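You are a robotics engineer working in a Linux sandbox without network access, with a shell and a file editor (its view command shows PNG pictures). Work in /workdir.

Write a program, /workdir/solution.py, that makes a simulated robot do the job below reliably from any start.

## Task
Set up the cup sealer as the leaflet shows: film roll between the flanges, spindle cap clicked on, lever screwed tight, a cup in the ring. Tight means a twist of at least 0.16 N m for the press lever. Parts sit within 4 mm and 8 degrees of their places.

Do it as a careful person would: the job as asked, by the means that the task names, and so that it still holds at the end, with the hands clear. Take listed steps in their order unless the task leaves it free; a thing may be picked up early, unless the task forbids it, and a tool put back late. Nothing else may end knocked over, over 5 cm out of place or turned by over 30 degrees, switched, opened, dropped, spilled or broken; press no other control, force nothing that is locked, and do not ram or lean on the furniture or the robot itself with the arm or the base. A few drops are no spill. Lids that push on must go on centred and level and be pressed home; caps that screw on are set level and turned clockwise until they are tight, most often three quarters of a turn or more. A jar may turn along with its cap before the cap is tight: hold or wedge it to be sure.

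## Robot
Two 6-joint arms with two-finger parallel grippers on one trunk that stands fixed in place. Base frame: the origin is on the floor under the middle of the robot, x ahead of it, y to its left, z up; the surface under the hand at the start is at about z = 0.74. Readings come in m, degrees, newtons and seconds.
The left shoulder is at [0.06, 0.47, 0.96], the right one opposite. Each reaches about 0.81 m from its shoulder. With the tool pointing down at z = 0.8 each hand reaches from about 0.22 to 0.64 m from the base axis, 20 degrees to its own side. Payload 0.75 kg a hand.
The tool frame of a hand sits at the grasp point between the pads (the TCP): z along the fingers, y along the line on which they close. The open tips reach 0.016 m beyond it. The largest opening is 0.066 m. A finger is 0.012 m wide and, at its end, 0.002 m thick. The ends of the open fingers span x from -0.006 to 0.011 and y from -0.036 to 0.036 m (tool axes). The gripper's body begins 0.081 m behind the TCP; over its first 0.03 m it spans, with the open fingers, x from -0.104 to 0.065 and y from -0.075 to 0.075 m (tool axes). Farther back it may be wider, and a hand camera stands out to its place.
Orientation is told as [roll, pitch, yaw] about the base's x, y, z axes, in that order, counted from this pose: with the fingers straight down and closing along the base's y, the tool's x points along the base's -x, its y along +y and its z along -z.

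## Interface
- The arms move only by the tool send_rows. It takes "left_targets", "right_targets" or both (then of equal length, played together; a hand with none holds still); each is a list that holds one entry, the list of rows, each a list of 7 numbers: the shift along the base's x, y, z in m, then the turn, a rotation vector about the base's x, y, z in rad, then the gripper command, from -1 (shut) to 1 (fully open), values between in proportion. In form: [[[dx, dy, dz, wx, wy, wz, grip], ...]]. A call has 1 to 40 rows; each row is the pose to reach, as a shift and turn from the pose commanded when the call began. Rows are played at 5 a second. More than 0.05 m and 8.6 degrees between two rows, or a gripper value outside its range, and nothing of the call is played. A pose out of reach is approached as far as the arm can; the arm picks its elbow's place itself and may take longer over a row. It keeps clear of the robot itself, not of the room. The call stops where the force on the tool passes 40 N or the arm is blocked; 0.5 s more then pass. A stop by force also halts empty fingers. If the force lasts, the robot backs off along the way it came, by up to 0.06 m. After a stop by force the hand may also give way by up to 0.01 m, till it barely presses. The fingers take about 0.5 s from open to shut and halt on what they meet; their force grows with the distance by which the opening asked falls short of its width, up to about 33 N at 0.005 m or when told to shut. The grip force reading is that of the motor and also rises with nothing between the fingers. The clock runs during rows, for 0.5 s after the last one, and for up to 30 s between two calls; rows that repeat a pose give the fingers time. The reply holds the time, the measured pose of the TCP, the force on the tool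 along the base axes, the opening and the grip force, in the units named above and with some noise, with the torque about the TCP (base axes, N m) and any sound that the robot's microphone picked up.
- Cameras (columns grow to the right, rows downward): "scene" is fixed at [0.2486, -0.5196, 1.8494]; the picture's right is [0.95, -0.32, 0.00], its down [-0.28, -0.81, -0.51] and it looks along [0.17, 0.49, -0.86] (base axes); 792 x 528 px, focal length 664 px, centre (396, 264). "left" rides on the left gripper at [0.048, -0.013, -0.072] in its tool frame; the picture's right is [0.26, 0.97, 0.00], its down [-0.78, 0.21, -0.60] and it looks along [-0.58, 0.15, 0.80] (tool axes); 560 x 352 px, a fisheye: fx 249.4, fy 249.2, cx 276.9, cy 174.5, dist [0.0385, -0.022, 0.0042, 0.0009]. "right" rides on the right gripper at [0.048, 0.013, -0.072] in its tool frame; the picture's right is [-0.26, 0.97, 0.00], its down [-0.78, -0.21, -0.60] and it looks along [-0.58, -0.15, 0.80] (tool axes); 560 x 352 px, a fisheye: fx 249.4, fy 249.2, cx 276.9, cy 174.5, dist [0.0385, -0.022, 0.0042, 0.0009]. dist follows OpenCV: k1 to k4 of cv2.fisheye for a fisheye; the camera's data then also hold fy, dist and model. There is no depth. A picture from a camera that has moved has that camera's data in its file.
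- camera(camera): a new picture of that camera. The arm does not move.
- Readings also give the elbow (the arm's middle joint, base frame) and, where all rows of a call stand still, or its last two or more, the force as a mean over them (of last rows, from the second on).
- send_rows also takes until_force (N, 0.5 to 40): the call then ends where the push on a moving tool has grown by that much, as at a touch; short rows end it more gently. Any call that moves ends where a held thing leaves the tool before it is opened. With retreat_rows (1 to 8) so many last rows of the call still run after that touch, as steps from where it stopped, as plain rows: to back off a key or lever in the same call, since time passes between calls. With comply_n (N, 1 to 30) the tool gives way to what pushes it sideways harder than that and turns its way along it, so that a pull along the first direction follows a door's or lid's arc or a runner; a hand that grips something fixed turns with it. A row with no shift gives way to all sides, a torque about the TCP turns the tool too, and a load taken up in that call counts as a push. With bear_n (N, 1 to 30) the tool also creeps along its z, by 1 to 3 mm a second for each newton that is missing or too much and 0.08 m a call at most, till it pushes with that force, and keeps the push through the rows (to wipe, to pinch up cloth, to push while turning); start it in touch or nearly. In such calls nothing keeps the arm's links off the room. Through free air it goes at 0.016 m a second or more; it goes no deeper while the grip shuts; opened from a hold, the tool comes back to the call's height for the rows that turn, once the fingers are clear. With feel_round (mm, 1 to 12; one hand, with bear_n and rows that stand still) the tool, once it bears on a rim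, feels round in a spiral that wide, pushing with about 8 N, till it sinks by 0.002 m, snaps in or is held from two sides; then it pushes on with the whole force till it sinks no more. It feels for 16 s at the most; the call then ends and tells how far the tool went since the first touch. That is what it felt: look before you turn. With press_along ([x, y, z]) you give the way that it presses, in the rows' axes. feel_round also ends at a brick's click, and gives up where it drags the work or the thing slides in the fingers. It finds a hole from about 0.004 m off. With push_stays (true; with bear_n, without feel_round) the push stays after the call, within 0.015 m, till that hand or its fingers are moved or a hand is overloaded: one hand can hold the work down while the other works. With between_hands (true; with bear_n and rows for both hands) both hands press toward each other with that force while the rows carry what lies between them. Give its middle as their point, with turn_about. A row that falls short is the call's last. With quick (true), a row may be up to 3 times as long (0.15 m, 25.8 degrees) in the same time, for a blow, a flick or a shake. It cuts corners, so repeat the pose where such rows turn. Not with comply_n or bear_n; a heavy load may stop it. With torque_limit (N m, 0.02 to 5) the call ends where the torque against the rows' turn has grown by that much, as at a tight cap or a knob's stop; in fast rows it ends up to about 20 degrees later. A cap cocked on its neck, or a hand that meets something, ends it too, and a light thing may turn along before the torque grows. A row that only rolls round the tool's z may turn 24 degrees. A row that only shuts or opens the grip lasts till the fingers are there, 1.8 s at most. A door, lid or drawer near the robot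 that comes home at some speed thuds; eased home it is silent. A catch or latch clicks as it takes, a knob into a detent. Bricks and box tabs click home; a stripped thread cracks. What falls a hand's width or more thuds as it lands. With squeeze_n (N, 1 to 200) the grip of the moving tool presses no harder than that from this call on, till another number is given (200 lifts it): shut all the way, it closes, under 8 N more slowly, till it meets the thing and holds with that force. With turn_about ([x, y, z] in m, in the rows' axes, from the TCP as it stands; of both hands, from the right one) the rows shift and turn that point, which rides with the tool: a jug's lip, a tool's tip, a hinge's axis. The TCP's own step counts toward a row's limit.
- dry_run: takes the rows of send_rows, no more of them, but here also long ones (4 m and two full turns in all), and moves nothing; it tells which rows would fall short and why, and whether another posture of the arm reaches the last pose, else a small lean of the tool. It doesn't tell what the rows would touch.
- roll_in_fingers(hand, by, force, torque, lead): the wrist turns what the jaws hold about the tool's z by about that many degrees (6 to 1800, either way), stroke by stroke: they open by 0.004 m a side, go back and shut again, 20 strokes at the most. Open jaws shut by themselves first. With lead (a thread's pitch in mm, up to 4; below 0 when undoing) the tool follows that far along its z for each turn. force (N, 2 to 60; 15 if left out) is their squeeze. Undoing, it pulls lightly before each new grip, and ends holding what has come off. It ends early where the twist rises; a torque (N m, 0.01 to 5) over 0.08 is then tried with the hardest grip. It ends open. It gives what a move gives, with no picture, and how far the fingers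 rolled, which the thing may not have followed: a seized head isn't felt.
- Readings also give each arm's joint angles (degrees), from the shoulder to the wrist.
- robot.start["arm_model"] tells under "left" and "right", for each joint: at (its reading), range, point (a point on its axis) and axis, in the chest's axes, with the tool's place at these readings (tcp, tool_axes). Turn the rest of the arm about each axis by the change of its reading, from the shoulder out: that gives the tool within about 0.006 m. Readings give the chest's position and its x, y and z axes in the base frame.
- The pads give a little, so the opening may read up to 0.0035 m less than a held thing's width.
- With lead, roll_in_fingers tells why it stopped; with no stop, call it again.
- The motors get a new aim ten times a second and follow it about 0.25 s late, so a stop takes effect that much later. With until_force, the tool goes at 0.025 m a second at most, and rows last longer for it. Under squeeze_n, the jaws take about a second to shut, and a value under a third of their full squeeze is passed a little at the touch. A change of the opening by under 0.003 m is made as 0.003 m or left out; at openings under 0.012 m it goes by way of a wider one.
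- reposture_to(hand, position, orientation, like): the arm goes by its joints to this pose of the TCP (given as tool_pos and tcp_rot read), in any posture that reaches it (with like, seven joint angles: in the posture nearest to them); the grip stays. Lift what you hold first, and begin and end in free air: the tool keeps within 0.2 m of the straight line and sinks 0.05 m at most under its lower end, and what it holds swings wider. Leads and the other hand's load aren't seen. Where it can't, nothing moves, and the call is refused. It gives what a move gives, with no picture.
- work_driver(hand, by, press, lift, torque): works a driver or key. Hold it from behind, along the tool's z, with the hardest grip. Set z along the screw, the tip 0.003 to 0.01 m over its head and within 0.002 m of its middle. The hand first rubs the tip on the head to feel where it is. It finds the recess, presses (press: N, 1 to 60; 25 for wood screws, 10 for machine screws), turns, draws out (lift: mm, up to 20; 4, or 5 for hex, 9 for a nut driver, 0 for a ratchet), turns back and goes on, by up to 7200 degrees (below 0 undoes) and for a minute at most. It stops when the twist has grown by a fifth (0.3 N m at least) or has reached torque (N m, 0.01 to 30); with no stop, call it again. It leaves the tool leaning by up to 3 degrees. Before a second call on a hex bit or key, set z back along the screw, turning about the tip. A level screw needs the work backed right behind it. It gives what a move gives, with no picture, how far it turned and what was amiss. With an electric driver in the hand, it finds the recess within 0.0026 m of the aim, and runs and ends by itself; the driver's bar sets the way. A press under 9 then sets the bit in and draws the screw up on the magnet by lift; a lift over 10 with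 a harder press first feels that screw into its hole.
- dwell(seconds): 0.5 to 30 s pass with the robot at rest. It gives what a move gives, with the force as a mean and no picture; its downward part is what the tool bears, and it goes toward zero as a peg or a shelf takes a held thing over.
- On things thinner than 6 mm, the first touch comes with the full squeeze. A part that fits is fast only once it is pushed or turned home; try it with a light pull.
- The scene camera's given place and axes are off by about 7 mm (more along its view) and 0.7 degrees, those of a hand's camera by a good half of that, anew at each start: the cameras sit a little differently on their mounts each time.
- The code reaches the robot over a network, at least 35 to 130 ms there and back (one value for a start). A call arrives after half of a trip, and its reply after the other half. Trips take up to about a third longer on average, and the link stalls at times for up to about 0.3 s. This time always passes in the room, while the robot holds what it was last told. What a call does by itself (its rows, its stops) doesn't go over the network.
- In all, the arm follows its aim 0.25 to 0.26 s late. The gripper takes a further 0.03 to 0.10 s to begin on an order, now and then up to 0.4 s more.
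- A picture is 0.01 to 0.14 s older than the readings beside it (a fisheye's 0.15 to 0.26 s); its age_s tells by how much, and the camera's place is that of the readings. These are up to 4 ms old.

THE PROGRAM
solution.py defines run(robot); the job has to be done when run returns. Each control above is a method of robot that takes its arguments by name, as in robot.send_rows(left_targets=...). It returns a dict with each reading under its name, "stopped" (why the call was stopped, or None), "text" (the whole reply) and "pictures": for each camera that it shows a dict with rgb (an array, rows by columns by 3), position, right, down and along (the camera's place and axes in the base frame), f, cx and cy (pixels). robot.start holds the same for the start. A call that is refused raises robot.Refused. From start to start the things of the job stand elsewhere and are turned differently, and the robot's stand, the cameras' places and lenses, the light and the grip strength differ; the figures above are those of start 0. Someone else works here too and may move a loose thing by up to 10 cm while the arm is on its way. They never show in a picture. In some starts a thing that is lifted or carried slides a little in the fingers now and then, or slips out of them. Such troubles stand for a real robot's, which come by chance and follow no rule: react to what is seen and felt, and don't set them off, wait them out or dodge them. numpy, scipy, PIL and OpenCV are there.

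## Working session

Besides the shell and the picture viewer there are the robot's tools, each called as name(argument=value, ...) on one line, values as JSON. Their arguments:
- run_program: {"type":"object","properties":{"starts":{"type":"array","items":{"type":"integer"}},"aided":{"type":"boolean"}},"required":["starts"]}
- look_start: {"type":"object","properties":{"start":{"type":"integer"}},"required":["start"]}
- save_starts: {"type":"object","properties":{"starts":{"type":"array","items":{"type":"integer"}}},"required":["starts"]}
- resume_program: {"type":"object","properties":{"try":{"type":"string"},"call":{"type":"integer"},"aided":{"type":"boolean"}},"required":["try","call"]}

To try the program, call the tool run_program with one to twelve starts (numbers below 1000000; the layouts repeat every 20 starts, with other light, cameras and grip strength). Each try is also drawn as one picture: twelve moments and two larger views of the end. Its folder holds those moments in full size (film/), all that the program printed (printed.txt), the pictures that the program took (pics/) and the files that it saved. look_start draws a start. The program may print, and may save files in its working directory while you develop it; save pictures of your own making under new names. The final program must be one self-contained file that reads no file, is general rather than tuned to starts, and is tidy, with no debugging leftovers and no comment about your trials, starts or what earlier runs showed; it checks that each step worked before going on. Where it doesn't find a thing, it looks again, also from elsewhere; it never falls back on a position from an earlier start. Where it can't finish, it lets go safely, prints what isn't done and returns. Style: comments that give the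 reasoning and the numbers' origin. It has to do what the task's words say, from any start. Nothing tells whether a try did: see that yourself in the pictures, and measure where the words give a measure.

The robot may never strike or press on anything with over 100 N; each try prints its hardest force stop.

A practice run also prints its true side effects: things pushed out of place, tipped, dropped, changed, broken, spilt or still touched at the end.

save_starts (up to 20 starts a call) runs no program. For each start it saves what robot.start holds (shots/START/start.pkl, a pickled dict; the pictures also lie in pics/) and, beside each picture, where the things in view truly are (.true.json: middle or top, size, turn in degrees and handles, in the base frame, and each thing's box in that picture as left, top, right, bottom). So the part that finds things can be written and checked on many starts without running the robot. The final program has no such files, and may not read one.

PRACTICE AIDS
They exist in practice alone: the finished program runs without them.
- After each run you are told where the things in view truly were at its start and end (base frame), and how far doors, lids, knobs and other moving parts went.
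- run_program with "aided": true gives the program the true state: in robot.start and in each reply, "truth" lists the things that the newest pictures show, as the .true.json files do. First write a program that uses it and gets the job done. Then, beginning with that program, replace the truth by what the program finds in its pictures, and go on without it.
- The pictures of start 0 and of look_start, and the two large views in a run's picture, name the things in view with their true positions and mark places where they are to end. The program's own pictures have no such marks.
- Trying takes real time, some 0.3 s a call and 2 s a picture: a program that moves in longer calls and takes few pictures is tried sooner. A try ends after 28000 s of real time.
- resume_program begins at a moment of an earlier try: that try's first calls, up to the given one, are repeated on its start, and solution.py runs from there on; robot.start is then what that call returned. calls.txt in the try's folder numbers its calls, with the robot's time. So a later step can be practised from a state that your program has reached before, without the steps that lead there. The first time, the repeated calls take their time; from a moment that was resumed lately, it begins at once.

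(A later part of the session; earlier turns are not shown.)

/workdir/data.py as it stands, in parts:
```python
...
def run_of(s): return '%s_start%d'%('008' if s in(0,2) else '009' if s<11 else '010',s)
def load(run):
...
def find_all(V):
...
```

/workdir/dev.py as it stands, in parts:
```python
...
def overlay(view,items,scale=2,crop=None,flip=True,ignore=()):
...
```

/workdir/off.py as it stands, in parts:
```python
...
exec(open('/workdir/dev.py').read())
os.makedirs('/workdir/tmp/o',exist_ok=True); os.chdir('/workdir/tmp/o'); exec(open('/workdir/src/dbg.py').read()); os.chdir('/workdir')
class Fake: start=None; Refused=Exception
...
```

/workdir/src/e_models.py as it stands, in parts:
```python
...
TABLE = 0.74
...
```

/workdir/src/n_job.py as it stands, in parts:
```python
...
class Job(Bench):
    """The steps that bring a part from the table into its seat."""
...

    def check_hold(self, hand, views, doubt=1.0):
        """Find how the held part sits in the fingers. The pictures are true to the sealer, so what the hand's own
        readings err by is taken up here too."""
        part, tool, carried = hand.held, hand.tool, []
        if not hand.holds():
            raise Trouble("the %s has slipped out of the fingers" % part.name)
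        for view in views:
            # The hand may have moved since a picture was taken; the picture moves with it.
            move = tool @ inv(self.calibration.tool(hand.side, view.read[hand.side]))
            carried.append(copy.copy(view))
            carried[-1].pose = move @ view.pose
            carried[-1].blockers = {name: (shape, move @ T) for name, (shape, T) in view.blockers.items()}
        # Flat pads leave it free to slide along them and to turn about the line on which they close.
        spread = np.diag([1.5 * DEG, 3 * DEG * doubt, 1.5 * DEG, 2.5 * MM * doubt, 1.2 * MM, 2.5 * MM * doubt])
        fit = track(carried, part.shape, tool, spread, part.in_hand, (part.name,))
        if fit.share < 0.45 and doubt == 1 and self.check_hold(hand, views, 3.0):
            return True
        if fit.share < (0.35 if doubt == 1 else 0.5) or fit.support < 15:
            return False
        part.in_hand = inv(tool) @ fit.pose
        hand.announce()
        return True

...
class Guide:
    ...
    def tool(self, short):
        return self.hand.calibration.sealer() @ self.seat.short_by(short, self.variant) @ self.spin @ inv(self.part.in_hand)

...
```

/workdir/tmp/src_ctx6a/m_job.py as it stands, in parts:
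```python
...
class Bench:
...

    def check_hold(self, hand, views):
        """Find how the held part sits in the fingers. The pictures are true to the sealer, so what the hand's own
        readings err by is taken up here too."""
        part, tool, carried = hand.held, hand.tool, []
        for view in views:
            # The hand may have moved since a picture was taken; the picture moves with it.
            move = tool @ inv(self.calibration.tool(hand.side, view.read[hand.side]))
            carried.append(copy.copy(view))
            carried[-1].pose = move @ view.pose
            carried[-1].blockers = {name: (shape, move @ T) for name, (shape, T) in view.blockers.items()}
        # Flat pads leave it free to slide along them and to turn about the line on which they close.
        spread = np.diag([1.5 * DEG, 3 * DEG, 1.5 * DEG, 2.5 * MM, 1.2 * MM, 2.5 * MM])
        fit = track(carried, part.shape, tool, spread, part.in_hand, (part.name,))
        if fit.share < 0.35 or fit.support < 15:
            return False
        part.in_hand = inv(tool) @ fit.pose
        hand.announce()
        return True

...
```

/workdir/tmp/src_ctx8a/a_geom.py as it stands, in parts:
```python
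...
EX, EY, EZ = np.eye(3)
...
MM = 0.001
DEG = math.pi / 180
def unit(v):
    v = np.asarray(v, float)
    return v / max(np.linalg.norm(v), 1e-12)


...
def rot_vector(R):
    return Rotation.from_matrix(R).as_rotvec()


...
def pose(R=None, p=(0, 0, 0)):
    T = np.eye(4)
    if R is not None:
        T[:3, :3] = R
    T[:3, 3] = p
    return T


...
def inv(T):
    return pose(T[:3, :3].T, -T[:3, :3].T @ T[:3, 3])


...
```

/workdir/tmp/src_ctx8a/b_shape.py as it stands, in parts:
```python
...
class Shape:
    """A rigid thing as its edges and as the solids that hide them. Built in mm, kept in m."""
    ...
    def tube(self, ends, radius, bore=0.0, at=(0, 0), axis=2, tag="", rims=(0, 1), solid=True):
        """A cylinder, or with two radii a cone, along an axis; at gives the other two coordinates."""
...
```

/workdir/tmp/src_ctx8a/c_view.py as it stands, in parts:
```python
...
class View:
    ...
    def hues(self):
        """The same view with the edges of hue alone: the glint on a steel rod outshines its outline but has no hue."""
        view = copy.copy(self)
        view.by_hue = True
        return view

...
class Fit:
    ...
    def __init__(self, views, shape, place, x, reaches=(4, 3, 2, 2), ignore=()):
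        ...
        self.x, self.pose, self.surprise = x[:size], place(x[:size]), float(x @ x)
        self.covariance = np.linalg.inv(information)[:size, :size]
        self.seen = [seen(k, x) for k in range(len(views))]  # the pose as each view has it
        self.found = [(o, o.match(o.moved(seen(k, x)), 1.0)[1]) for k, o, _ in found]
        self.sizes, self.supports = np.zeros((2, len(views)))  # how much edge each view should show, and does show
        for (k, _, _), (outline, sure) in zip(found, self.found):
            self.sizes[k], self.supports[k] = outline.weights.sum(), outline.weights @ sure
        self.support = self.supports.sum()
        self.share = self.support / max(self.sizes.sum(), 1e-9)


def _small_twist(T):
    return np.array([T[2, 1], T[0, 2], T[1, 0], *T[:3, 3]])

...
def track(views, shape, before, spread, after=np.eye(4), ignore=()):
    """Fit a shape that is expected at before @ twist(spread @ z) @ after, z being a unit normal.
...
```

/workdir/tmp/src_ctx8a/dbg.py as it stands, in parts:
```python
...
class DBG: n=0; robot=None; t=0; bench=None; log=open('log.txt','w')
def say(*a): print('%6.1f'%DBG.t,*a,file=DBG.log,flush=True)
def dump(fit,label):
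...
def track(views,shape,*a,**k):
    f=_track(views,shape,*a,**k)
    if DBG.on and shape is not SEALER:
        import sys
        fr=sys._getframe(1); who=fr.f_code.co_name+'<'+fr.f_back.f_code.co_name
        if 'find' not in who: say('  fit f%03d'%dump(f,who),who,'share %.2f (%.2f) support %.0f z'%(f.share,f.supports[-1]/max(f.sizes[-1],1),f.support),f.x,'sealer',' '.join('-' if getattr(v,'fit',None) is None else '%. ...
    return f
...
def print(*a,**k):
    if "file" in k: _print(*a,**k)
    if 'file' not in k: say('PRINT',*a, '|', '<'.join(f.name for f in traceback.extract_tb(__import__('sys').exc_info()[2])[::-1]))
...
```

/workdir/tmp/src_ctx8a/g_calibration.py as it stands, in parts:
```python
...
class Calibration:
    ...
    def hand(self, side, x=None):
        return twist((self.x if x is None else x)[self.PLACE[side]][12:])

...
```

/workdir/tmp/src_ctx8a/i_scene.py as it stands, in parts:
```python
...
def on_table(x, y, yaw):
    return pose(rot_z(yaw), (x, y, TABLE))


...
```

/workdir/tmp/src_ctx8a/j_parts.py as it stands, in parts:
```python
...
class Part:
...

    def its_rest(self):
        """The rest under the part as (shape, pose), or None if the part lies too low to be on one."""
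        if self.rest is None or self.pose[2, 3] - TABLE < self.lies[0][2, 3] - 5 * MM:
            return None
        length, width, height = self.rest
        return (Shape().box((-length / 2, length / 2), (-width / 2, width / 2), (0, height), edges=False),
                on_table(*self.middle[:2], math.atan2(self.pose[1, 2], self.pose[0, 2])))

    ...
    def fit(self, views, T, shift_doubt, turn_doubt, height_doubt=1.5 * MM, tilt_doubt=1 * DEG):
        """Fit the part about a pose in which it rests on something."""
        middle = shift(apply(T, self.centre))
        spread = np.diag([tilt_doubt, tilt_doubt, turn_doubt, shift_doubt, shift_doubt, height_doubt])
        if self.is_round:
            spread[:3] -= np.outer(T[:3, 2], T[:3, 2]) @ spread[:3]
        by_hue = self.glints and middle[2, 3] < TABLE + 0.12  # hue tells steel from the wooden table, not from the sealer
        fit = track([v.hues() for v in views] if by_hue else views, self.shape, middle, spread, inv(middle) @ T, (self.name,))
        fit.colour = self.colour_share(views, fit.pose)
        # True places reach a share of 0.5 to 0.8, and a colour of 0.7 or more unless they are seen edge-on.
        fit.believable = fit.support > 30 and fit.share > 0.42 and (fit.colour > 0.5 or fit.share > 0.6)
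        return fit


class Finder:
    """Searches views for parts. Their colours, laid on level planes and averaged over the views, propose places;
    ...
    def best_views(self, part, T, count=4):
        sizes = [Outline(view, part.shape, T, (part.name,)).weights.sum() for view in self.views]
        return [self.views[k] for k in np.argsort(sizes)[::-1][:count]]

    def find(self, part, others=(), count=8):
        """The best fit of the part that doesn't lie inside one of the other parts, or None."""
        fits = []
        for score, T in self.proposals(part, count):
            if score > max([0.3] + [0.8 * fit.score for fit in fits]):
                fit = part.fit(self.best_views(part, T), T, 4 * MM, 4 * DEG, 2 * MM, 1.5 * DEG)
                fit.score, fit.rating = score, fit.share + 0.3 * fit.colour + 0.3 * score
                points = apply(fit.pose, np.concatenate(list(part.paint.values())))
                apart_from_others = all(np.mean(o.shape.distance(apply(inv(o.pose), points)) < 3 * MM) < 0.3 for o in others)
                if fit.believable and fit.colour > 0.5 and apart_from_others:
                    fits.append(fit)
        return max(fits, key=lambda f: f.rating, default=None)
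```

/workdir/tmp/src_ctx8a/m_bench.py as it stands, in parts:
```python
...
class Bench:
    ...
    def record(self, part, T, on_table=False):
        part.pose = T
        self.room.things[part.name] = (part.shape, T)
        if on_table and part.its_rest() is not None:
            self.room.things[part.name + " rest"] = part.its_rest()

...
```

```bash
cd /workdir && python3 - <<'EOF'
def sub(f,a,b,n=1):
    s=open(f).read(); assert s.count(a)==1,(f,a,s.count(a)); open(f,'w').write(s.replace(a,b))
J='src/n_job.py'; V='src/c_view.py'
sub(V,'''        self.share = self.support / max(self.sizes.sum(), 1e-9)
''','''        self.share = self.support / max(self.sizes.sum(), 1e-9)
        # The same with the views counting alike, as long as each has a fair length of edge to show.
        counts = np.minimum(1.0, 30 / (self.sizes + 1e-9))
        self.agreement = counts @ self.supports / max(counts @ self.sizes, 1e-9)
''')
sub(J,"def check_hold(self, hand, views, doubt=1.0):","def check_hold(self, hand, views):")
s=open(J).read()
a=s.index("        spread = np.diag([1.5 * DEG, 3 * DEG * doubt"); b=s.index("        part.in_hand = inv(tool) @ fit.pose")
s=s[:a]+'''        fits = [track(carried, part.shape, tool, np.diag([1.5 * DEG, 3 * DEG * slip, 1.5 * DEG, 2.5 * MM * slip, 1.2 * MM, 2.5 * MM * slip]),
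                      part.in_hand, (part.name,)) for slip in (1, 2, 4)]
        fit = fits[np.argmax([fit.agreement - doubt for fit, doubt in zip(fits, (0, 0.04, 0.07))])]
        if fit.agreement < 0.45 or fit.support < 15:
            return False
'''+s[b:]
open(J,'w').write(s)
s=open('src/dbg.py').read()
s=s.replace("'share %.2f (%.2f) support %.0f z'%(f.share,f.supports[-1]/max(f.sizes[-1],1),f.support)","'share %.2f agree %.2f (%s) z'%(f.share,f.agreement,' '.join('%.2f/%.0f'%(a/max(b,1),b) for a,b in zip(f.supports,f.sizes)))")
s=s.replace("who=fr.f_code.co_name+'<'+fr.f_back.f_code.co_name","fr=fr.f_back if fr.f_code.co_name.startswith('<') else fr; who=fr.f_code.co_name+'<'+fr.f_back.f_code.co_name")
s+='''
_ch=Job.check_hold
def check_hold(b,hand,views):
    if len(views)>1:
        DBG.k=getattr(DBG,'k',0)+1
        vs=[dict(vars(v),source=None,maps={},colours=None,usable=np.packbits(v.usable),rgb=cv2.imencode('.png',v.rgb)[1],blockers={k:(vars(s),T) for k,(s,T) in v.blockers.items()},fit=None,
                 move=hand.tool@inv(b.calibration.tool(hand.side,v.read[hand.side]))) for v in views]
    before=hand.held.in_hand; r=_ch(b,hand,views)
    d=hand.held.in_hand@inv(before); say('  HOLD',r,'turn',rot_vector(d[:3,:3])/DEG,'shift',d[:3,3]*1000)
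    if len(views)>1: pickle.dump(dict(views=vs,tool=hand.tool,before=before,after=hand.held.in_hand,name=hand.held.name),open('hold%02d.pkl'%DBG.k,'wb'))
    return r
Job.check_hold=check_hold
'''
open('src/dbg.py','w').write(s)
EOF
./build.sh src/dbg.py && (python3 chk.py 0 1 2 3 4 5 6 7 8 9 > tmp/c1.txt & python3 chk.py 10 11 12 13 14 15 16 17 18 19 > tmp/c2.txt; wait; cat tmp/c1.txt tmp/c2.txt)
```

```text
 0 sealer 5 leaf 4 | 0 2 0 0 0 0 0 0 0 2 10s
 1 sealer 53 leaf 67 | 0 0 0 0 8 0 0 0 0 1 12s
 2 sealer 5 leaf 14 | 2 0 0 0 18 0 0 0 0 1 11s
 3 sealer 29 leaf 46 | 0 0 0 0 0 0 0 0 0 0 10s
 4 sealer 15 leaf 12 | 0 0 0 0 0 0 0 0 0 1 10s
 5 sealer 19 leaf 22 | 1 0 0 0 3 0 1 0 0 1 11s
 6 sealer 7 leaf 7 | 0 0 0 0 1 0 0 0 0 0 11s
 7 sealer 7 leaf 3 | 0 0 0 0 0 0 0 0 0 1 10s
 8 sealer 12 leaf 5 | 0 0 0 1 20 0 0 0 0 1 10s
 9 sealer 17 leaf 18 | 1 0 0 0 1 0 1 0 0 1 11s
10 sealer 11 leaf 10 | 0 0 0 0 0 0 0 0 0 1 11s
11 sealer 9 leaf 13 | 0 0 0 1 0 0 0 0 0 2 10s
12 sealer 13 leaf 18 | 0 0 0 0 1 0 0 0 0 1 10s
13 sealer 20 leaf 32 | 0 0 0 0 1 0 0 0 0 1 11s
14 sealer 19 leaf 8 | 0 0 0 0 0 0 0 0 0 0 10s
15 sealer 15 leaf 14 | 0 0 0 0 1 0 0 0 0 0 10s
16 sealer 19 leaf 17 | 0 0 0 0 0 0 0 0 0 0 10s
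17 sealer 20 leaf 21 | 0 0 0 0 0 0 0 0 0 1 10s
18 sealer 11 leaf 26 | 0 0 0 0 0 0 0 0 0 1 11s
19 sealer 17 leaf 22 | 0 0 0 0 1 0 0 0 0 1 12s
```

```bash
cd /workdir && python3 -c "
import pickle
T=pickle.load(open('tmp/truth.pkl','rb')); print(type(T), T[2] if 2 in T else list(T)[:3])" | cut -c1-1500; sed -n 1,161p src/b_shape.py | grep -n -E "def |class "
```

```text
<class 'dict'> [{'name': 'orange flange', 'centre': [0.53, -0.248, 0.788], 'size': [0.088, 0.088, 0.02], 'yaw': 118.0, 'tilt': 92, 'foot_top_z': [0.743, 0.832], 'box': [84, 109, 98, 118]}, {'name': 'orange flange', 'centre': [0.569, -0.321, 0.788], 'size': [0.088, 0.088, 0.02], 'yaw': 118.0, 'tilt': 92, 'foot_top_z': [0.743, 0.832]}, {'name': 'film roll', 'centre': [0.325, -0.262, 0.776], 'size': [0.057, 0.057, 0.13], 'yaw': 142.0, 'tilt': 90, 'foot_top_z': [0.747, 0.805], 'box': [49, -18, 143, 81]}, {'name': 'steel roller', 'centre': [0.633, 0.25, 0.766], 'size': [0.016, 0.016, 0.182], 'yaw': 74.0, 'tilt': 90, 'foot_top_z': [0.758, 0.774], 'box': [267, 192, 333, 215]}, {'name': 'blue winder', 'centre': [0.575, 0.229, 0.767], 'size': [0.03, 0.03, 0.2], 'yaw': 1.0, 'tilt': 94, 'foot_top_z': [0.74, 0.795], 'box': [259, 168, 341, 200]}, {'name': 'drip pan', 'centre': [0.358, 0.479, 0.756], 'size': [0.1, 0.099, 0.032], 'yaw': -41.0, 'tilt': 0, 'foot_top_z': [0.74, 0.772], 'box': [406, 106, 452, 160]}, {'name': 'cup ring', 'centre': [0.333, 0.187, 0.75], 'size': [0.112, 0.112, 0.02], 'yaw': -101.0, 'tilt': 0, 'foot_top_z': [0.74, 0.76], 'box': [291, 50, 354, 112]}, {'name': 'plastic cup', 'centre': [0.48, 0.22, 0.792], 'size': [0.096, 0.096, 0.105], 'yaw': -90.0, 'tilt': 0, 'foot_top_z': [0.74, 0.845], 'box': [291, 134, 343, 195]}, {'name': 'spindle cap', 'centre': [0.434, -0.428, 0.768], 'size': [0.038, 0.038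, 0.027], 'yaw': -72.0, 'tilt': 89, 'foot_top_z': [0.748, 0.787], 'box':
3:class Shape:
6:    def __init__(self, spacing=3.0, clear=False):
13:    def _tag(self, tag):
18:    def _count(self, length):
21:    def _add(self, points, tangents, length, tag):
28:    def line(self, *corners, tag=""):
35:    def circle(self, centre, radius, axis=2, tag=""):
43:    def box(self, xs, ys, zs, tag="", edges=True, bore=None):
55:    def tube(self, ends, radius, bore=0.0, at=(0, 0), axis=2, tag="", rims=(0, 1), solid=True):
66:    def ring(self, ends, radius, bore=0.0, at=(0, 0), axis=2):
72:    def edges(self, eye):
91:    def hides(self, eye, points, margin=-0.4 * MM):
116:    def distance(self, points):
132:    def bounds(self):
136:    def balls(self):
146:def _through_box(origin, d, low, high, margin):
154:def _through_circle(origin, d, radius):
```

```bash
cd /workdir && cat > t.py <<'EOF'
exec(open('data.py').read())
TR=pickle.load(open('tmp/truth.pkl','rb'))
for s in map(int,sys.argv[1:]):
    D,V,cal,room=load(run_of(s)); t=[x for x in TR[s] if x['name']=='steel roller']
    if not t: continue
    c=np.array(t[0]['centre']); o='%2d'%s
    parts=find_all(V); p=parts[4]; F=Finder(V)
    for r,a in ((7.2,3.4),(7.6,3.4),(7.9,3.8)):
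        p.shape=Shape(2.0).tube((-77, 77), r).tube((-91, 91), a)
        f=F.find(p,[],12)
        if f is None: o+=' | none'; continue
        d=(f.pose[:3,3]-c)*1000; o+=' | ax %5.1f side %4.1f z %5.1f sh %.2f'%(abs(d@f.pose[:3,2]),abs(d@unit(np.cross(f.pose[:3,2],EZ))),d[2],f.share)
    print(o,flush=True)
EOF
(python3 t.py 0 1 2 3 4 5 6 7 8 9 > tmp/c1.txt & python3 t.py 10 11 12 13 14 15 16 17 18 19 > tmp/c2.txt; wait; cat tmp/c1.txt tmp/c2.txt)
```

```text
 0 | ax   1.7 side  3.0 z  -1.5 sh 0.65 | ax   1.6 side  2.8 z  -2.0 sh 0.64 | ax   1.7 side  2.7 z  -2.3 sh 0.62
 1 | ax   1.0 side  1.8 z  -1.5 sh 0.69 | ax   1.0 side  1.9 z  -1.8 sh 0.67 | ax   1.0 side  2.0 z  -2.2 sh 0.64
 2 | ax   5.1 side  2.9 z  -2.4 sh 0.71 | ax   8.0 side 10.0 z -18.7 sh 0.70 | ax   7.8 side 10.1 z -19.1 sh 0.68
 3 | ax   8.4 side  3.4 z  -1.7 sh 0.70 | ax   8.4 side  3.2 z  -2.1 sh 0.69 | ax   8.4 side  3.1 z  -2.4 sh 0.67
 4 | ax   4.4 side  0.3 z  -0.3 sh 0.71 | ax   4.4 side  0.1 z  -0.8 sh 0.69 | ax   4.5 side  0.1 z  -1.2 sh 0.67
 5 | ax   7.8 side  2.7 z  -0.7 sh 0.67 | ax   4.9 side  2.6 z  -1.1 sh 0.69 | ax   5.5 side  2.4 z  -1.3 sh 0.66
 6 | ax   0.7 side  0.9 z  -2.3 sh 0.72 | ax   0.8 side  0.7 z  -2.9 sh 0.69 | ax   0.8 side  0.5 z  -3.2 sh 0.67
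 7 | ax   5.3 side  0.5 z  -2.1 sh 0.71 | ax   5.4 side  0.7 z  -2.5 sh 0.68 | ax   5.2 side  0.8 z  -2.7 sh 0.66
 8 | ax   4.5 side  6.1 z  -1.4 sh 0.70 | ax   9.1 side 16.0 z -18.3 sh 0.68 | ax   8.6 side 16.3 z -18.8 sh 0.67
 9 | ax   7.6 side  0.7 z  -1.6 sh 0.72 | ax   7.7 side  0.4 z  -2.2 sh 0.69 | ax   7.6 side  0.2 z  -2.5 sh 0.67
10 | ax   1.9 side  0.3 z  -1.8 sh 0.71 | ax   1.8 side  0.4 z  -2.1 sh 0.69 | ax   2.0 side  0.6 z  -2.5 sh 0.66
11 | ax   0.8 side  5.5 z  -1.5 sh 0.71 | ax   0.9 side  5.5 z  -1.6 sh 0.68 | ax   0.8 side  5.4 z  -1.8 sh 0.65
12 | ax   0.5 side  1.3 z  -2.0 sh 0.72 | ax   0.5 side  1.1 z  -2.4 sh 0.70 | ax   0.6 side  1.0 z  -2.6 sh 0.68
13 | ax   1.6 side  4.3 z  -1.4 sh 0.71 | ax   1.6 side  4.1 z  -2.0 sh 0.68 | ax   1.4 side  3.9 z  -2.4 sh 0.66
14 | ax   5.8 side  8.1 z  -2.4 sh 0.69 | ax   5.9 side  8.1 z  -2.7 sh 0.66 | ax   5.7 side  8.2 z  -2.9 sh 0.63
15 | ax  10.2 side  4.3 z  -1.3 sh 0.70 | ax  10.2 side  4.5 z  -1.7 sh 0.68 | ax  10.1 side  4.7 z  -2.1 sh 0.66
16 | ax   2.9 side  3.6 z  -1.9 sh 0.69 | ax   2.8 side  3.8 z  -2.3 sh 0.67 | ax   2.8 side  3.9 z  -2.5 sh 0.65
17 | ax  12.4 side  5.4 z -14.5 sh 0.70 | ax  12.3 side  5.2 z -14.9 sh 0.69 | ax  15.7 side 10.5 z  -2.4 sh 0.66
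18 | ax   1.0 side  8.8 z  -2.4 sh 0.72 | ax   1.1 side  8.6 z  -2.7 sh 0.70 | ax   1.0 side  8.4 z  -3.1 sh 0.69
19 | ax   0.3 side  0.8 z  -2.2 sh 0.69 | ax   0.5 side  1.0 z  -2.7 sh 0.66 | ax   0.4 side  1.0 z  -3.0 sh 0.63
```

```bash
cd /workdir && python3 - <<'EOF'
def sub(f,a,b,n=1):
    s=open(f).read(); assert s.count(a)==1,(f,a,s.count(a)); open(f,'w').write(s.replace(a,b))
P='src/j_parts.py'
sub(P,'''    def its_rest(self):
        """The rest under the part as (shape, pose), or None if the part lies too low to be on one."""
        if self.rest is None or self.pose[2, 3] - TABLE < self.lies[0][2, 3] - 5 * MM:
            return None
        length''','''    def on_rest(self, T):
        """Whether the part, at this pose, lies at the height of its rest."""
        return self.rest is not None and abs(T[2, 3] - TABLE - self.lies[0][2, 3]) < 5 * MM and abs(T[2, 2]) < 0.3

    def its_rest(self):
        """The rest under the part as (shape, pose)."""
        length''')
sub(P,'''                fit.score, fit.rating = score, fit.share + 0.3 * fit.colour + 0.3 * score
''','''                # From above, a rod's height is hard to tell; one that has never been lifted is likely on its rest.
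                likely = part.origin is None and part.on_rest(fit.pose)
                fit.score, fit.rating = score, fit.share + 0.3 * fit.colour + 0.3 * score + 0.1 * likely
''')
sub('src/m_bench.py',"if on_table and part.its_rest() is not None:","if on_table and part.on_rest(T):")
EOF
(python3 t.py 1 2 8 > tmp/c1.txt & python3 t.py 15 17 > tmp/c2.txt; wait; cat tmp/c1.txt tmp/c2.txt); ./build.sh src/dbg.py
```

```text
 1 | ax   1.0 side  1.8 z  -1.5 sh 0.69 | ax   1.0 side  1.9 z  -1.8 sh 0.67 | ax   1.0 side  2.0 z  -2.2 sh 0.64
 2 | ax   5.1 side  2.9 z  -2.4 sh 0.71 | ax   5.1 side  3.1 z  -3.0 sh 0.69 | ax   5.1 side  3.3 z  -3.5 sh 0.66
 8 | ax   4.5 side  6.1 z  -1.4 sh 0.70 | ax   4.4 side  6.4 z  -2.0 sh 0.68 | ax   4.3 side  6.7 z  -2.4 sh 0.65
15 | ax  10.2 side  4.3 z  -1.3 sh 0.70 | ax  10.2 side  4.5 z  -1.7 sh 0.68 | ax  10.1 side  4.7 z  -2.1 sh 0.66
17 | ax  23.3 side 11.0 z  -1.1 sh 0.63 | ax  17.1 side 10.8 z  -1.7 sh 0.65 | ax  15.7 side 10.5 z  -2.4 sh 0.66
```

```bash
cd /workdir && python3 - <<'EOF'
def sub(f,a,b,n=1):
    s=open(f).read(); assert s.count(a)==1,(f,a,s.count(a)); open(f,'w').write(s.replace(a,b))
P='src/j_parts.py'
sub(P,'''        fit = track([v.hues()''','''        if by_hue and abs(T[2, 2]) < 0.5:  # from afar, the ends of a steel rod hardly show
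            spread[3:, 3:] += 5 * MM * np.outer(T[:3, 2], T[:3, 2])
        fit = track([v.hues()''')
EOF
sed -i 's/((7.2,3.4),(7.6,3.4),(7.9,3.8))/((7.6,3.4),)/' t.py
(python3 t.py 0 1 2 3 4 5 6 7 8 9 > tmp/c1.txt & python3 t.py 10 11 12 13 14 15 16 17 18 19 > tmp/c2.txt; wait; paste tmp/c1.txt tmp/c2.txt); ./build.sh src/dbg.py
```

```text
 0 | ax   0.7 side  2.8 z  -2.1 sh 0.64	10 | ax   1.8 side  0.4 z  -2.1 sh 0.69
 1 | ax   0.6 side  1.9 z  -1.9 sh 0.67	11 | ax   0.3 side  5.3 z  -1.4 sh 0.68
 2 | ax   5.4 side  3.1 z  -3.0 sh 0.69	12 | ax   0.6 side  1.1 z  -2.4 sh 0.70
 3 | ax   8.2 side  3.3 z  -2.1 sh 0.68	13 | ax   1.4 side  4.0 z  -2.1 sh 0.68
 4 | ax   4.6 side  0.1 z  -0.8 sh 0.69	14 | ax   6.2 side  8.2 z  -2.8 sh 0.66
 5 | ax   2.4 side  2.3 z  -1.5 sh 0.70	15 | ax  10.5 side  4.5 z  -1.7 sh 0.68
 6 | ax   0.9 side  0.7 z  -2.9 sh 0.70	16 | ax   3.3 side  3.8 z  -2.3 sh 0.67
 7 | ax   5.0 side  0.8 z  -2.6 sh 0.68	17 | ax  25.8 side 10.8 z  -1.6 sh 0.60
 8 | ax   4.3 side  6.4 z  -2.0 sh 0.68	18 | ax   0.9 side  8.6 z  -2.7 sh 0.70
 9 | ax   7.7 side  0.4 z  -2.2 sh 0.69	19 | ax   1.1 side  1.0 z  -2.8 sh 0.66
```

```bash
cd /workdir && cat > t2.py <<'EOF'
exec(open('data.py').read())
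TR=pickle.load(open('tmp/truth.pkl','rb'))
s=17
D,V,cal,room=load(run_of(s)); t=[x for x in TR[s] if x['name']=='steel roller'][0]; print(t)
parts=find_all(V); p=parts[4]; F=Finder(V); print(p.pose[:3,3],p.pose[:3,2])
T=on_table(*t['centre'][:2],t['yaw']*DEG)@p.lies[0]
ims=[overlay(v,[(p.shape,p.pose),(p.shape,T)],3,'auto',ignore=(p.name,)).resize((450,450)) for v in F.best_views(p,T)]
M=Image.new('RGB',(1800,450))
for k,i in enumerate(ims): M.paste(i,(450*k,0))
M.save('tmp/m.png')
EOF
python3 t2.py
```

```text
{'name': 'steel roller', 'centre': [0.666, 0.325, 0.766], 'size': [0.016, 0.016, 0.182], 'yaw': 87.0, 'tilt': 90, 'foot_top_z': [0.758, 0.774], 'box': [274, 207, 334, 214]}
[0.6517 0.349  0.7644] [-0.1429  0.9897  0.0046]
```

View /workdir/tmp/m.png

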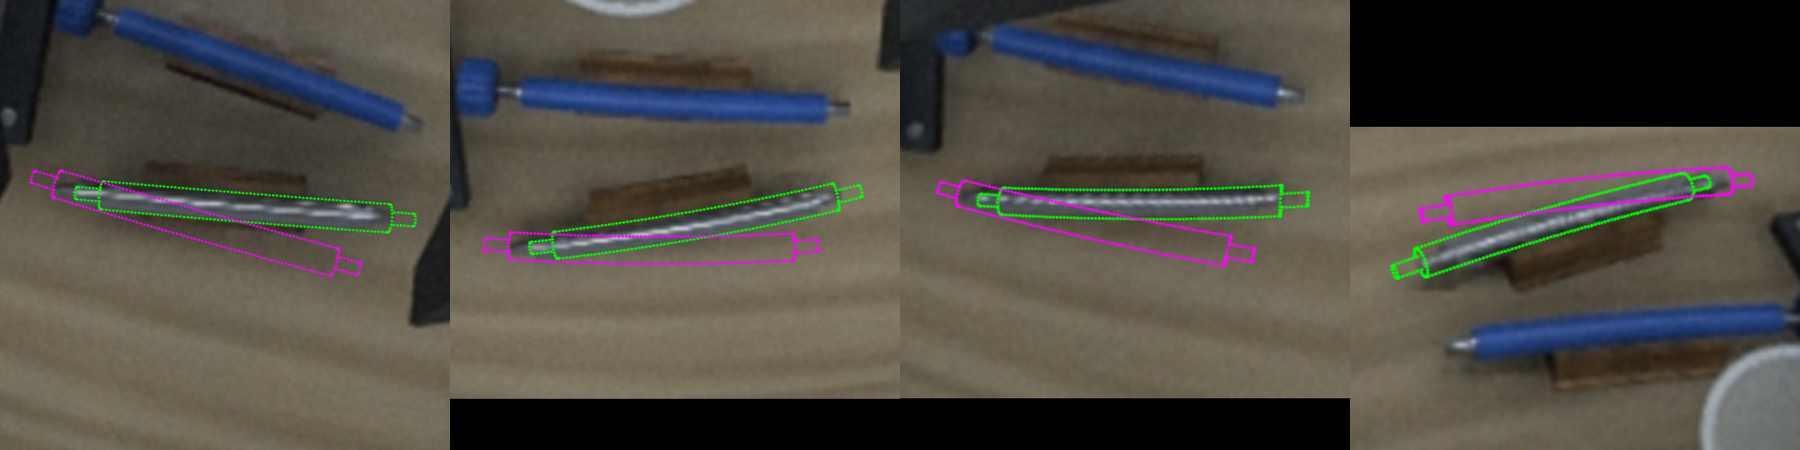

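run_program(starts=[29,31,32,34,36,38,39,27])

```text
start 29: the program ran to its end; ended at 1335 s after 466 calls; force stops 1, the hardest at 40 N; side effects: none; picture: runs/036_start29/film.png
truly, at the start (base frame, m): orange flange middle [0.548, -0.15, 0.788], turned 100.0 degrees; orange flange middle [0.563, -0.231, 0.788], turned 100.0 degrees; film roll middle [0.382, -0.119, 0.776], turned -150.0 degrees; steel roller middle [0.733, 0.282, 0.766], turned 60.0 degrees; blue winder middle [0.612, 0.36, 0.766], turned 88.0 degrees; drip pan middle [0.356, 0.446, 0.756], turned 177.0 degrees; cup ring middle [0.355, 0.276, 0.75], turned -90.0 degrees; plastic cup middle [0.492, 0.347, 0.792], turned -116.0 degrees; spindle cap middle [0.496, -0.319, 0.768], turned -116.0 degrees; press lever middle [0.495, 0.51, 0.844], turned -101.0 degrees; roll rest middle [0.382, -0.119, 0.746], turned -61.0 degrees
truly, at the end (base frame, m): orange flange middle [0.615, 0.169, 1.054], turned -180.0 degrees; orange flange middle [0.615, 0.018, 1.054], turned 1.0 degrees; film roll middle [0.615, 0.094, 1.054], turned 0.0 degrees; steel roller middle [0.445, 0.1, 0.905], turned 0.0 degrees; blue winder middle [0.481, 0.09, 1.012], turned 0.0 degrees; drip pan middle [0.37, 0.101, 0.771], turned -90.0 degrees; cup ring middle [0.372, 0.101, 0.88], turned 94.0 degrees; plastic cup middle [0.373, 0.102, 0.84], turned 124.0 degrees; spindle cap middle [0.615, -0.006, 1.055], turned 0.0 degrees; press lever middle [0.495, 0.51, 0.844], turned -101.0 degrees; lever block middle [0.494, 0.51, 0.765], turned -101.0 degrees

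start 31: the program ran to its end; ended at 999 s after 372 calls; force stops 1, the hardest at 40 N; side effects: none; picture: runs/036_start31/film.png
truly, at the start (base frame, m): orange flange middle [0.537, -0.124, 0.788], turned 63.0 degrees; orange flange middle [0.499, -0.198, 0.788], turned 63.0 degrees; film roll middle [0.385, -0.076, 0.776], turned 178.0 degrees; steel roller middle [0.72, 0.288, 0.766], turned 74.0 degrees; blue winder middle [0.624, 0.372, 0.766], turned 87.0 degrees; drip pan middle [0.35, 0.524, 0.756], turned -155.0 degrees; cup ring middle [0.329, 0.302, 0.75], turned -101.0 degrees; plastic cup middle [0.495, 0.298, 0.792], turned -121.0 degrees; spindle cap middle [0.328, -0.202, 0.768], turned -61.0 degrees; press lever middle [0.398, 0.528, 0.765], turned 146.0 degrees; roll rest middle [0.385, -0.075, 0.746], turned -88.0 degrees; cap rest middle [0.328, -0.202, 0.746], turned -61.0 degrees
truly, at the end (base frame, m): orange flange middle [0.615, 0.169, 1.054], turned -180.0 degrees; orange flange middle [0.615, -0.004, 1.054], turned 1.0 degrees; film roll middle [0.615, 0.094, 1.054], turned 0.0 degrees; steel roller middle [0.72, 0.288, 0.766], turned 74.0 degrees; blue winder middle [0.624, 0.372, 0.766], turned 87.0 degrees; drip pan middle [0.35, 0.524, 0.756], turned -155.0 degrees; cup ring middle [0.329, 0.302, 0.75], turned -101.0 degrees; plastic cup middle [0.495, 0.298, 0.792], turned -121.0 degrees; spindle cap middle [0.328, -0.202, 0.768], turned -61.0 degrees; press lever middle [0.398, 0.528, 0.765], turned 146.0 degrees; lever block middle [0.492, 0.48, 0.765], turned -91.0 degrees

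start 32: the program ran to its end; ended at 1644 s after 594 calls; force stops 0; side effects: none; picture: runs/036_start32/film.png
truly, at the start (base frame, m): orange flange middle [0.52, -0.159, 0.788], turned 85.0 degrees; orange flange middle [0.512, -0.241, 0.788], turned 85.0 degrees; film roll middle [0.355, -0.176, 0.776], turned 155.0 degrees; steel roller middle [0.651, 0.313, 0.766], turned 99.0 degrees; blue winder middle [0.59, 0.336, 0.766], turned 85.0 degrees; drip pan middle [0.339, 0.517, 0.756], turned -103.0 degrees; cup ring middle [0.331, 0.348, 0.75], turned -161.0 degrees; plastic cup middle [0.48, 0.325, 0.792], turned -90.0 degrees; spindle cap middle [0.357, -0.311, 0.768], turned -61.0 degrees; press lever middle [0.504, 0.569, 0.753], turned -37.0 degrees; roll rest middle [0.355, -0.176, 0.746], turned -115.0 degrees
truly, at the end (base frame, m): orange flange middle [0.615, 0.169, 1.054], turned -180.0 degrees; orange flange middle [0.615, 0.018, 1.054], turned 1.0 degrees; film roll middle [0.615, 0.094, 1.054], turned 0.0 degrees; steel roller middle [0.445, 0.099, 0.905], turned 0.0 degrees; blue winder middle [0.481, 0.091, 1.012], turned 0.0 degrees; drip pan middle [0.37, 0.101, 0.771], turned -90.0 degrees; cup ring middle [0.371, 0.1, 0.88], turned 37.0 degrees; plastic cup middle [0.371, 0.1, 0.84], turned 32.0 degrees; spindle cap middle [0.615, -0.006, 1.055], turned 0.0 degrees; press lever middle [0.528, 0.1, 1.09], turned -164.0 degrees; lever block middle [0.49, 0.48, 0.765], turned -90.0 degrees; cap rest middle [0.356, -0.312, 0.746], turned -61.0 degrees

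start 34: the program ran to its end; ended at 1260 s after 435 calls; force stops 0; side effects: none; picture: runs/036_start34/film.png
truly, at the start (base frame, m): orange flange middle [0.501, -0.072, 0.788], turned 88.0 degrees; orange flange middle [0.498, -0.154, 0.788], turned 88.0 degrees; film roll middle [0.38, -0.151, 0.776], turned -177.0 degrees; steel roller middle [0.72, 0.277, 0.766], turned 155.0 degrees; blue winder middle [0.578, 0.335, 0.766], turned 79.0 degrees; drip pan middle [0.423, 0.508, 0.756], turned -67.0 degrees; cup ring middle [0.326, 0.301, 0.75], turned 39.0 degrees; plastic cup middle [0.48, 0.32, 0.792], turned -90.0 degrees; spindle cap middle [0.355, -0.277, 0.768], turned -124.0 degrees; press lever middle [0.553, 0.51, 0.844], turned -88.0 degrees; roll rest middle [0.38, -0.151, 0.746], turned -88.0 degrees; flange rest middle [0.5, -0.113, 0.753], turned -92.0 degrees; cap rest middle [0.355, -0.276, 0.746], turned -124.0 degrees
truly, at the end (base frame, m): orange flange middle [0.615, 0.169, 1.054], turned -180.0 degrees; orange flange middle [0.615, 0.018, 1.054], turned 1.0 degrees; film roll middle [0.615, 0.094, 1.054], turned 0.0 degrees; steel roller middle [0.445, 0.1, 0.905], turned 0.0 degrees; blue winder middle [0.481, 0.09, 1.012], turned 0.0 degrees; drip pan middle [0.37, 0.1, 0.771], turned -89.0 degrees; cup ring middle [0.372, 0.1, 0.88], turned 161.0 degrees; plastic cup middle [0.371, 0.1, 0.84], turned 52.0 degrees; spindle cap middle [0.615, -0.006, 1.055], turned 0.0 degrees; press lever middle [0.553, 0.51, 0.844], turned -88.0 degrees

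start 36: the program ran to its end; ended at 1654 s after 610 calls; force stops 0; side effects: none; picture: runs/036_start36/film.png
truly, at the start (base frame, m): orange flange middle [0.495, -0.098, 0.788], turned 50.0 degrees; orange flange middle [0.442, -0.161, 0.788], turned 50.0 degrees; film roll middle [0.31, -0.153, 0.776], turned -165.0 degrees; steel roller middle [0.688, 0.307, 0.766], turned 135.0 degrees; blue winder middle [0.577, 0.318, 0.766], turned 96.0 degrees; drip pan middle [0.353, 0.561, 0.756], turned -164.0 degrees; cup ring middle [0.338, 0.29, 0.75], turned -70.0 degrees; plastic cup middle [0.477, 0.339, 0.792], turned 176.0 degrees; spindle cap middle [0.349, -0.334, 0.768], turned -106.0 degrees; press lever middle [0.579, 0.546, 0.753], turned 176.0 degrees; roll rest middle [0.31, -0.153, 0.746], turned -75.0 degrees; flange rest middle [0.469, -0.129, 0.753], turned -130.0 degrees
truly, at the end (base frame, m): orange flange middle [0.615, 0.169, 1.054], turned -180.0 degrees; orange flange middle [0.615, 0.018, 1.054], turned -1.0 degrees; film roll middle [0.615, 0.094, 1.054], turned 0.0 degrees; steel roller middle [0.444, 0.1, 0.905], turned 0.0 degrees; blue winder middle [0.48, 0.091, 1.012], turned 0.0 degrees; drip pan middle [0.37, 0.101, 0.771], turned -90.0 degrees; cup ring middle [0.372, 0.101, 0.88], turned 42.0 degrees; plastic cup middle [0.371, 0.102, 0.84], turned 112.0 degrees; press lever middle [0.528, 0.1, 1.09], turned -162.0 degrees; cap rest middle [0.349, -0.333, 0.746], turned -105.0 degrees; lever block middle [0.49, 0.48, 0.765], turned -90.0 degrees

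start 38: the program ran to its end; ended at 1736 s after 662 calls; force stops 0; side effects: none; picture: runs/036_start38/film.png
truly, at the start (base frame, m): orange flange middle [0.565, -0.204, 0.788], turned 91.0 degrees; orange flange middle [0.566, -0.286, 0.788], turned 91.0 degrees; film roll middle [0.42, -0.123, 0.776], turned -140.0 degrees; steel roller middle [0.681, 0.271, 0.766], turned 62.0 degrees; blue winder middle [0.598, 0.33, 0.766], turned 90.0 degrees; drip pan middle [0.338, 0.459, 0.756], turned 7.0 degrees; cup ring middle [0.333, 0.222, 0.75], turned -95.0 degrees; plastic cup middle [0.475, 0.228, 0.792], turned 163.0 degrees; spindle cap middle [0.434, -0.238, 0.768], turned -56.0 degrees; press lever middle [0.584, 0.547, 0.753], turned 138.0 degrees; roll rest middle [0.419, -0.123, 0.746], turned -51.0 degrees; cap rest middle [0.434, -0.237, 0.746], turned -56.0 degrees
truly, at the end (base frame, m): orange flange middle [0.615, 0.119, 1.054], turned 180.0 degrees; orange flange middle [0.615, -0.032, 1.054], turned -1.0 degrees; film roll middle [0.615, 0.044, 1.054], turned 0.0 degrees; steel roller middle [0.445, 0.05, 0.905], turned 0.0 degrees; blue winder middle [0.481, 0.04, 1.012], turned 0.0 degrees; drip pan middle [0.37, 0.05, 0.771], turned -89.0 degrees; cup ring middle [0.372, 0.05, 0.88], turned -151.0 degrees; plastic cup middle [0.372, 0.05, 0.84], turned 126.0 degrees; spindle cap middle [0.615, -0.056, 1.055], turned 0.0 degrees; press lever middle [0.528, 0.05, 1.09], turned -174.0 degrees; lever block middle [0.49, 0.43, 0.765], turned -90.0 degrees

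start 39: the program ran to its end; ended at 1631 s after 578 calls; force stops 0; side effects: none; picture: runs/036_start39/film.png
truly, at the start (base frame, m): orange flange middle [0.499, -0.147, 0.788], turned 125.0 degrees; orange flange middle [0.547, -0.214, 0.788], turned 125.0 degrees; film roll middle [0.332, -0.152, 0.776], turned -151.0 degrees; steel roller middle [0.648, 0.323, 0.766], turned 120.0 degrees; blue winder middle [0.573, 0.314, 0.766], turned 85.0 degrees; drip pan middle [0.332, 0.473, 0.756], turned 43.0 degrees; cup ring middle [0.331, 0.318, 0.75], turned -78.0 degrees; plastic cup middle [0.471, 0.282, 0.792], turned -94.0 degrees; spindle cap middle [0.411, -0.355, 0.768], turned -55.0 degrees; press lever middle [0.496, 0.42, 0.753], turned -60.0 degrees; roll rest middle [0.332, -0.152, 0.746], turned -62.0 degrees
truly, at the end (base frame, m): orange flange middle [0.615, 0.169, 1.054], turned -180.0 degrees; orange flange middle [0.615, 0.019, 1.054], turned -1.0 degrees; film roll middle [0.615, 0.094, 1.054], turned 0.0 degrees; steel roller middle [0.445, 0.1, 0.905], turned 0.0 degrees; blue winder middle [0.481, 0.09, 1.012], turned 0.0 degrees; drip pan middle [0.37, 0.101, 0.771], turned -90.0 degrees; cup ring middle [0.372, 0.101, 0.88], turned 129.0 degrees; plastic cup middle [0.373, 0.101, 0.84], turned -96.0 degrees; spindle cap middle [0.615, -0.006, 1.055], turned 0.0 degrees; press lever middle [0.528, 0.1, 1.09], turned 72.0 degrees; cap rest middle [0.412, -0.354, 0.746], turned -55.0 degrees; lever block middle [0.49, 0.48, 0.765], turned -90.0 degrees

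start 27: the program ran to its end; ended at 1703 s after 651 calls; force stops 0; side effects: none; picture: runs/036_start27/film.png
truly, at the start (base frame, m): orange flange middle [0.551, -0.196, 0.788], turned 109.0 degrees; orange flange middle [0.579, -0.274, 0.788], turned 109.0 degrees; film roll middle [0.433, -0.2, 0.776], turned -170.0 degrees; steel roller middle [0.688, 0.289, 0.766], turned 115.0 degrees; blue winder middle [0.578, 0.26, 0.766], turned 172.0 degrees; drip pan middle [0.323, 0.47, 0.756], turned -173.0 degrees; cup ring middle [0.332, 0.28, 0.75], turned -111.0 degrees; plastic cup middle [0.485, 0.29, 0.792], turned -86.0 degrees; spindle cap middle [0.377, -0.316, 0.768], turned -116.0 degrees; press lever middle [0.46, 0.5, 0.753], turned -110.0 degrees; roll rest middle [0.433, -0.2, 0.746], turned -80.0 degrees; cap rest middle [0.377, -0.315, 0.746], turned -116.0 degrees
truly, at the end (base frame, m): orange flange middle [0.615, 0.119, 1.054], turned 180.0 degrees; orange flange middle [0.615, -0.031, 1.054], turned 0.0 degrees; film roll middle [0.615, 0.044, 1.054], turned 0.0 degrees; steel roller middle [0.444, 0.05, 0.905], turned 0.0 degrees; blue winder middle [0.481, 0.041, 1.012], turned 0.0 degrees; drip pan middle [0.37, 0.051, 0.771], turned -90.0 degrees; cup ring middle [0.372, 0.05, 0.88], turned 126.0 degrees; plastic cup middle [0.372, 0.051, 0.84], turned -12.0 degrees; spindle cap middle [0.615, -0.056, 1.055], turned 0.0 degrees; press lever middle [0.528, 0.05, 1.09], turned 149.0 degrees; lever block middle [0.492, 0.429, 0.765], turned -92.0 degrees; cap rest middle [0.374, -0.313, 0.746], turned -119.0 degrees
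```

```bash
cd /workdir && cat > sm.sh <<'EOF'
#!/bin/bash
# sm.sh 036: incidents of all starts of a run
for d in /workdir/runs/$1_start*; do echo "#### $(basename $d) $(grep -c 'PRINT done' $d/log.txt) done, $(tail -1 $d/log.txt | cut -c1-7) s, narrow routes $(grep -c ROUTE $d/log.txt)"; grep -E "PRINT [^d]|TEXT heard: [^s]|HOLD False|enter False|caught False|Traceback" $d/log.txt | sed 's/the commanded pose is now the measured one//; s/(the readings are from after the stop)//' | cut -c1-${2:-210} | head -${3:-14}; done
EOF
chmod +x sm.sh; ./sm.sh 036
```

```text
#### 036_start27 10 done, 1703.1  s, narrow routes 0
 984.6 PRINT ring: the ring is not where it was | close_fit<take<pick<bring<install
#### 036_start29 9 done, 1335.3  s, narrow routes 3
 197.0 PRINT inner flange: the right arm was stopped: stopped in row 8 (right hand): the force on the tool passed its limit at 40 N ;  | send<follow<trace<line<g<slide<g<bring<install
1207.1 PRINT lever: the lever is not where it was | close_fit<pick<bring<install
1228.0 PRINT lever: the lever is not where it was | close_fit<pick<bring<install
1248.2 PRINT lever: the lever is not where it was | close_fit<pick<bring<install
1268.5 PRINT lever: the lever is not where it was | close_fit<pick<bring<install
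1288.9 PRINT lever: the lever is not where it was | close_fit<pick<bring<install
1309.5 PRINT lever: the lever is not where it was | close_fit<pick<bring<install
1330.0 PRINT lever: the lever is not where it was | close_fit<pick<bring<install
1330.0 PRINT giving up on the lever; not done: lever | install<install<run
#### 036_start31 2 done,  999.2  s, narrow routes 0
 514.5 PRINT outer flange: the right arm was stopped: stopped in row 6 (right hand): the force on the tool passed its limit at 40 N ;  | send<follow<trace<line<g<slide<g<bring<install
 594.5 PRINT outer flange: the outer flange can't be found | search<locate<install
 673.6 PRINT outer flange: the outer flange can't be found | search<locate<install
 753.9 PRINT outer flange: the outer flange can't be found | search<locate<install
 832.1 PRINT outer flange: the outer flange can't be found | search<locate<install
 911.9 PRINT outer flange: the outer flange can't be found | search<locate<install
 991.5 PRINT outer flange: the outer flange can't be found | search<locate<install
 991.5 PRINT giving up on the outer flange; not done: outer flange, cap, roller, winder, pan, ring, cup, lever | install<install<run
#### 036_start32 10 done, 1644.3  s, narrow routes 0
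 298.8 PRINT film roll: the right arm was stopped: stopped in row 8 (right hand): the held thing left the tool;  | send<follow<trace<line<g<pick<bring<install
#### 036_start34 9 done, 1260.1  s, narrow routes 0
1131.8 PRINT lever: the lever is not where it was | close_fit<pick<bring<install
1152.1 PRINT lever: the lever is not where it was | close_fit<pick<bring<install
1172.2 PRINT lever: the lever is not where it was | close_fit<pick<bring<install
1192.2 PRINT lever: the lever is not where it was | close_fit<pick<bring<install
1212.5 PRINT lever: the lever is not where it was | close_fit<pick<bring<install
1232.4 PRINT lever: the lever is not where it was | close_fit<pick<bring<install
1252.2 PRINT lever: the lever is not where it was | close_fit<pick<bring<install
1252.2 PRINT giving up on the lever; not done: lever | install<install<run
#### 036_start36 10 done, 1653.8  s, narrow routes 0
#### 036_start38 10 done, 1735.9  s, narrow routes 0
#### 036_start39 10 done, 1630.4  s, narrow routes 0
 716.7 PRINT winder: the winder is not where it was | close_fit<pick<bring<install
```

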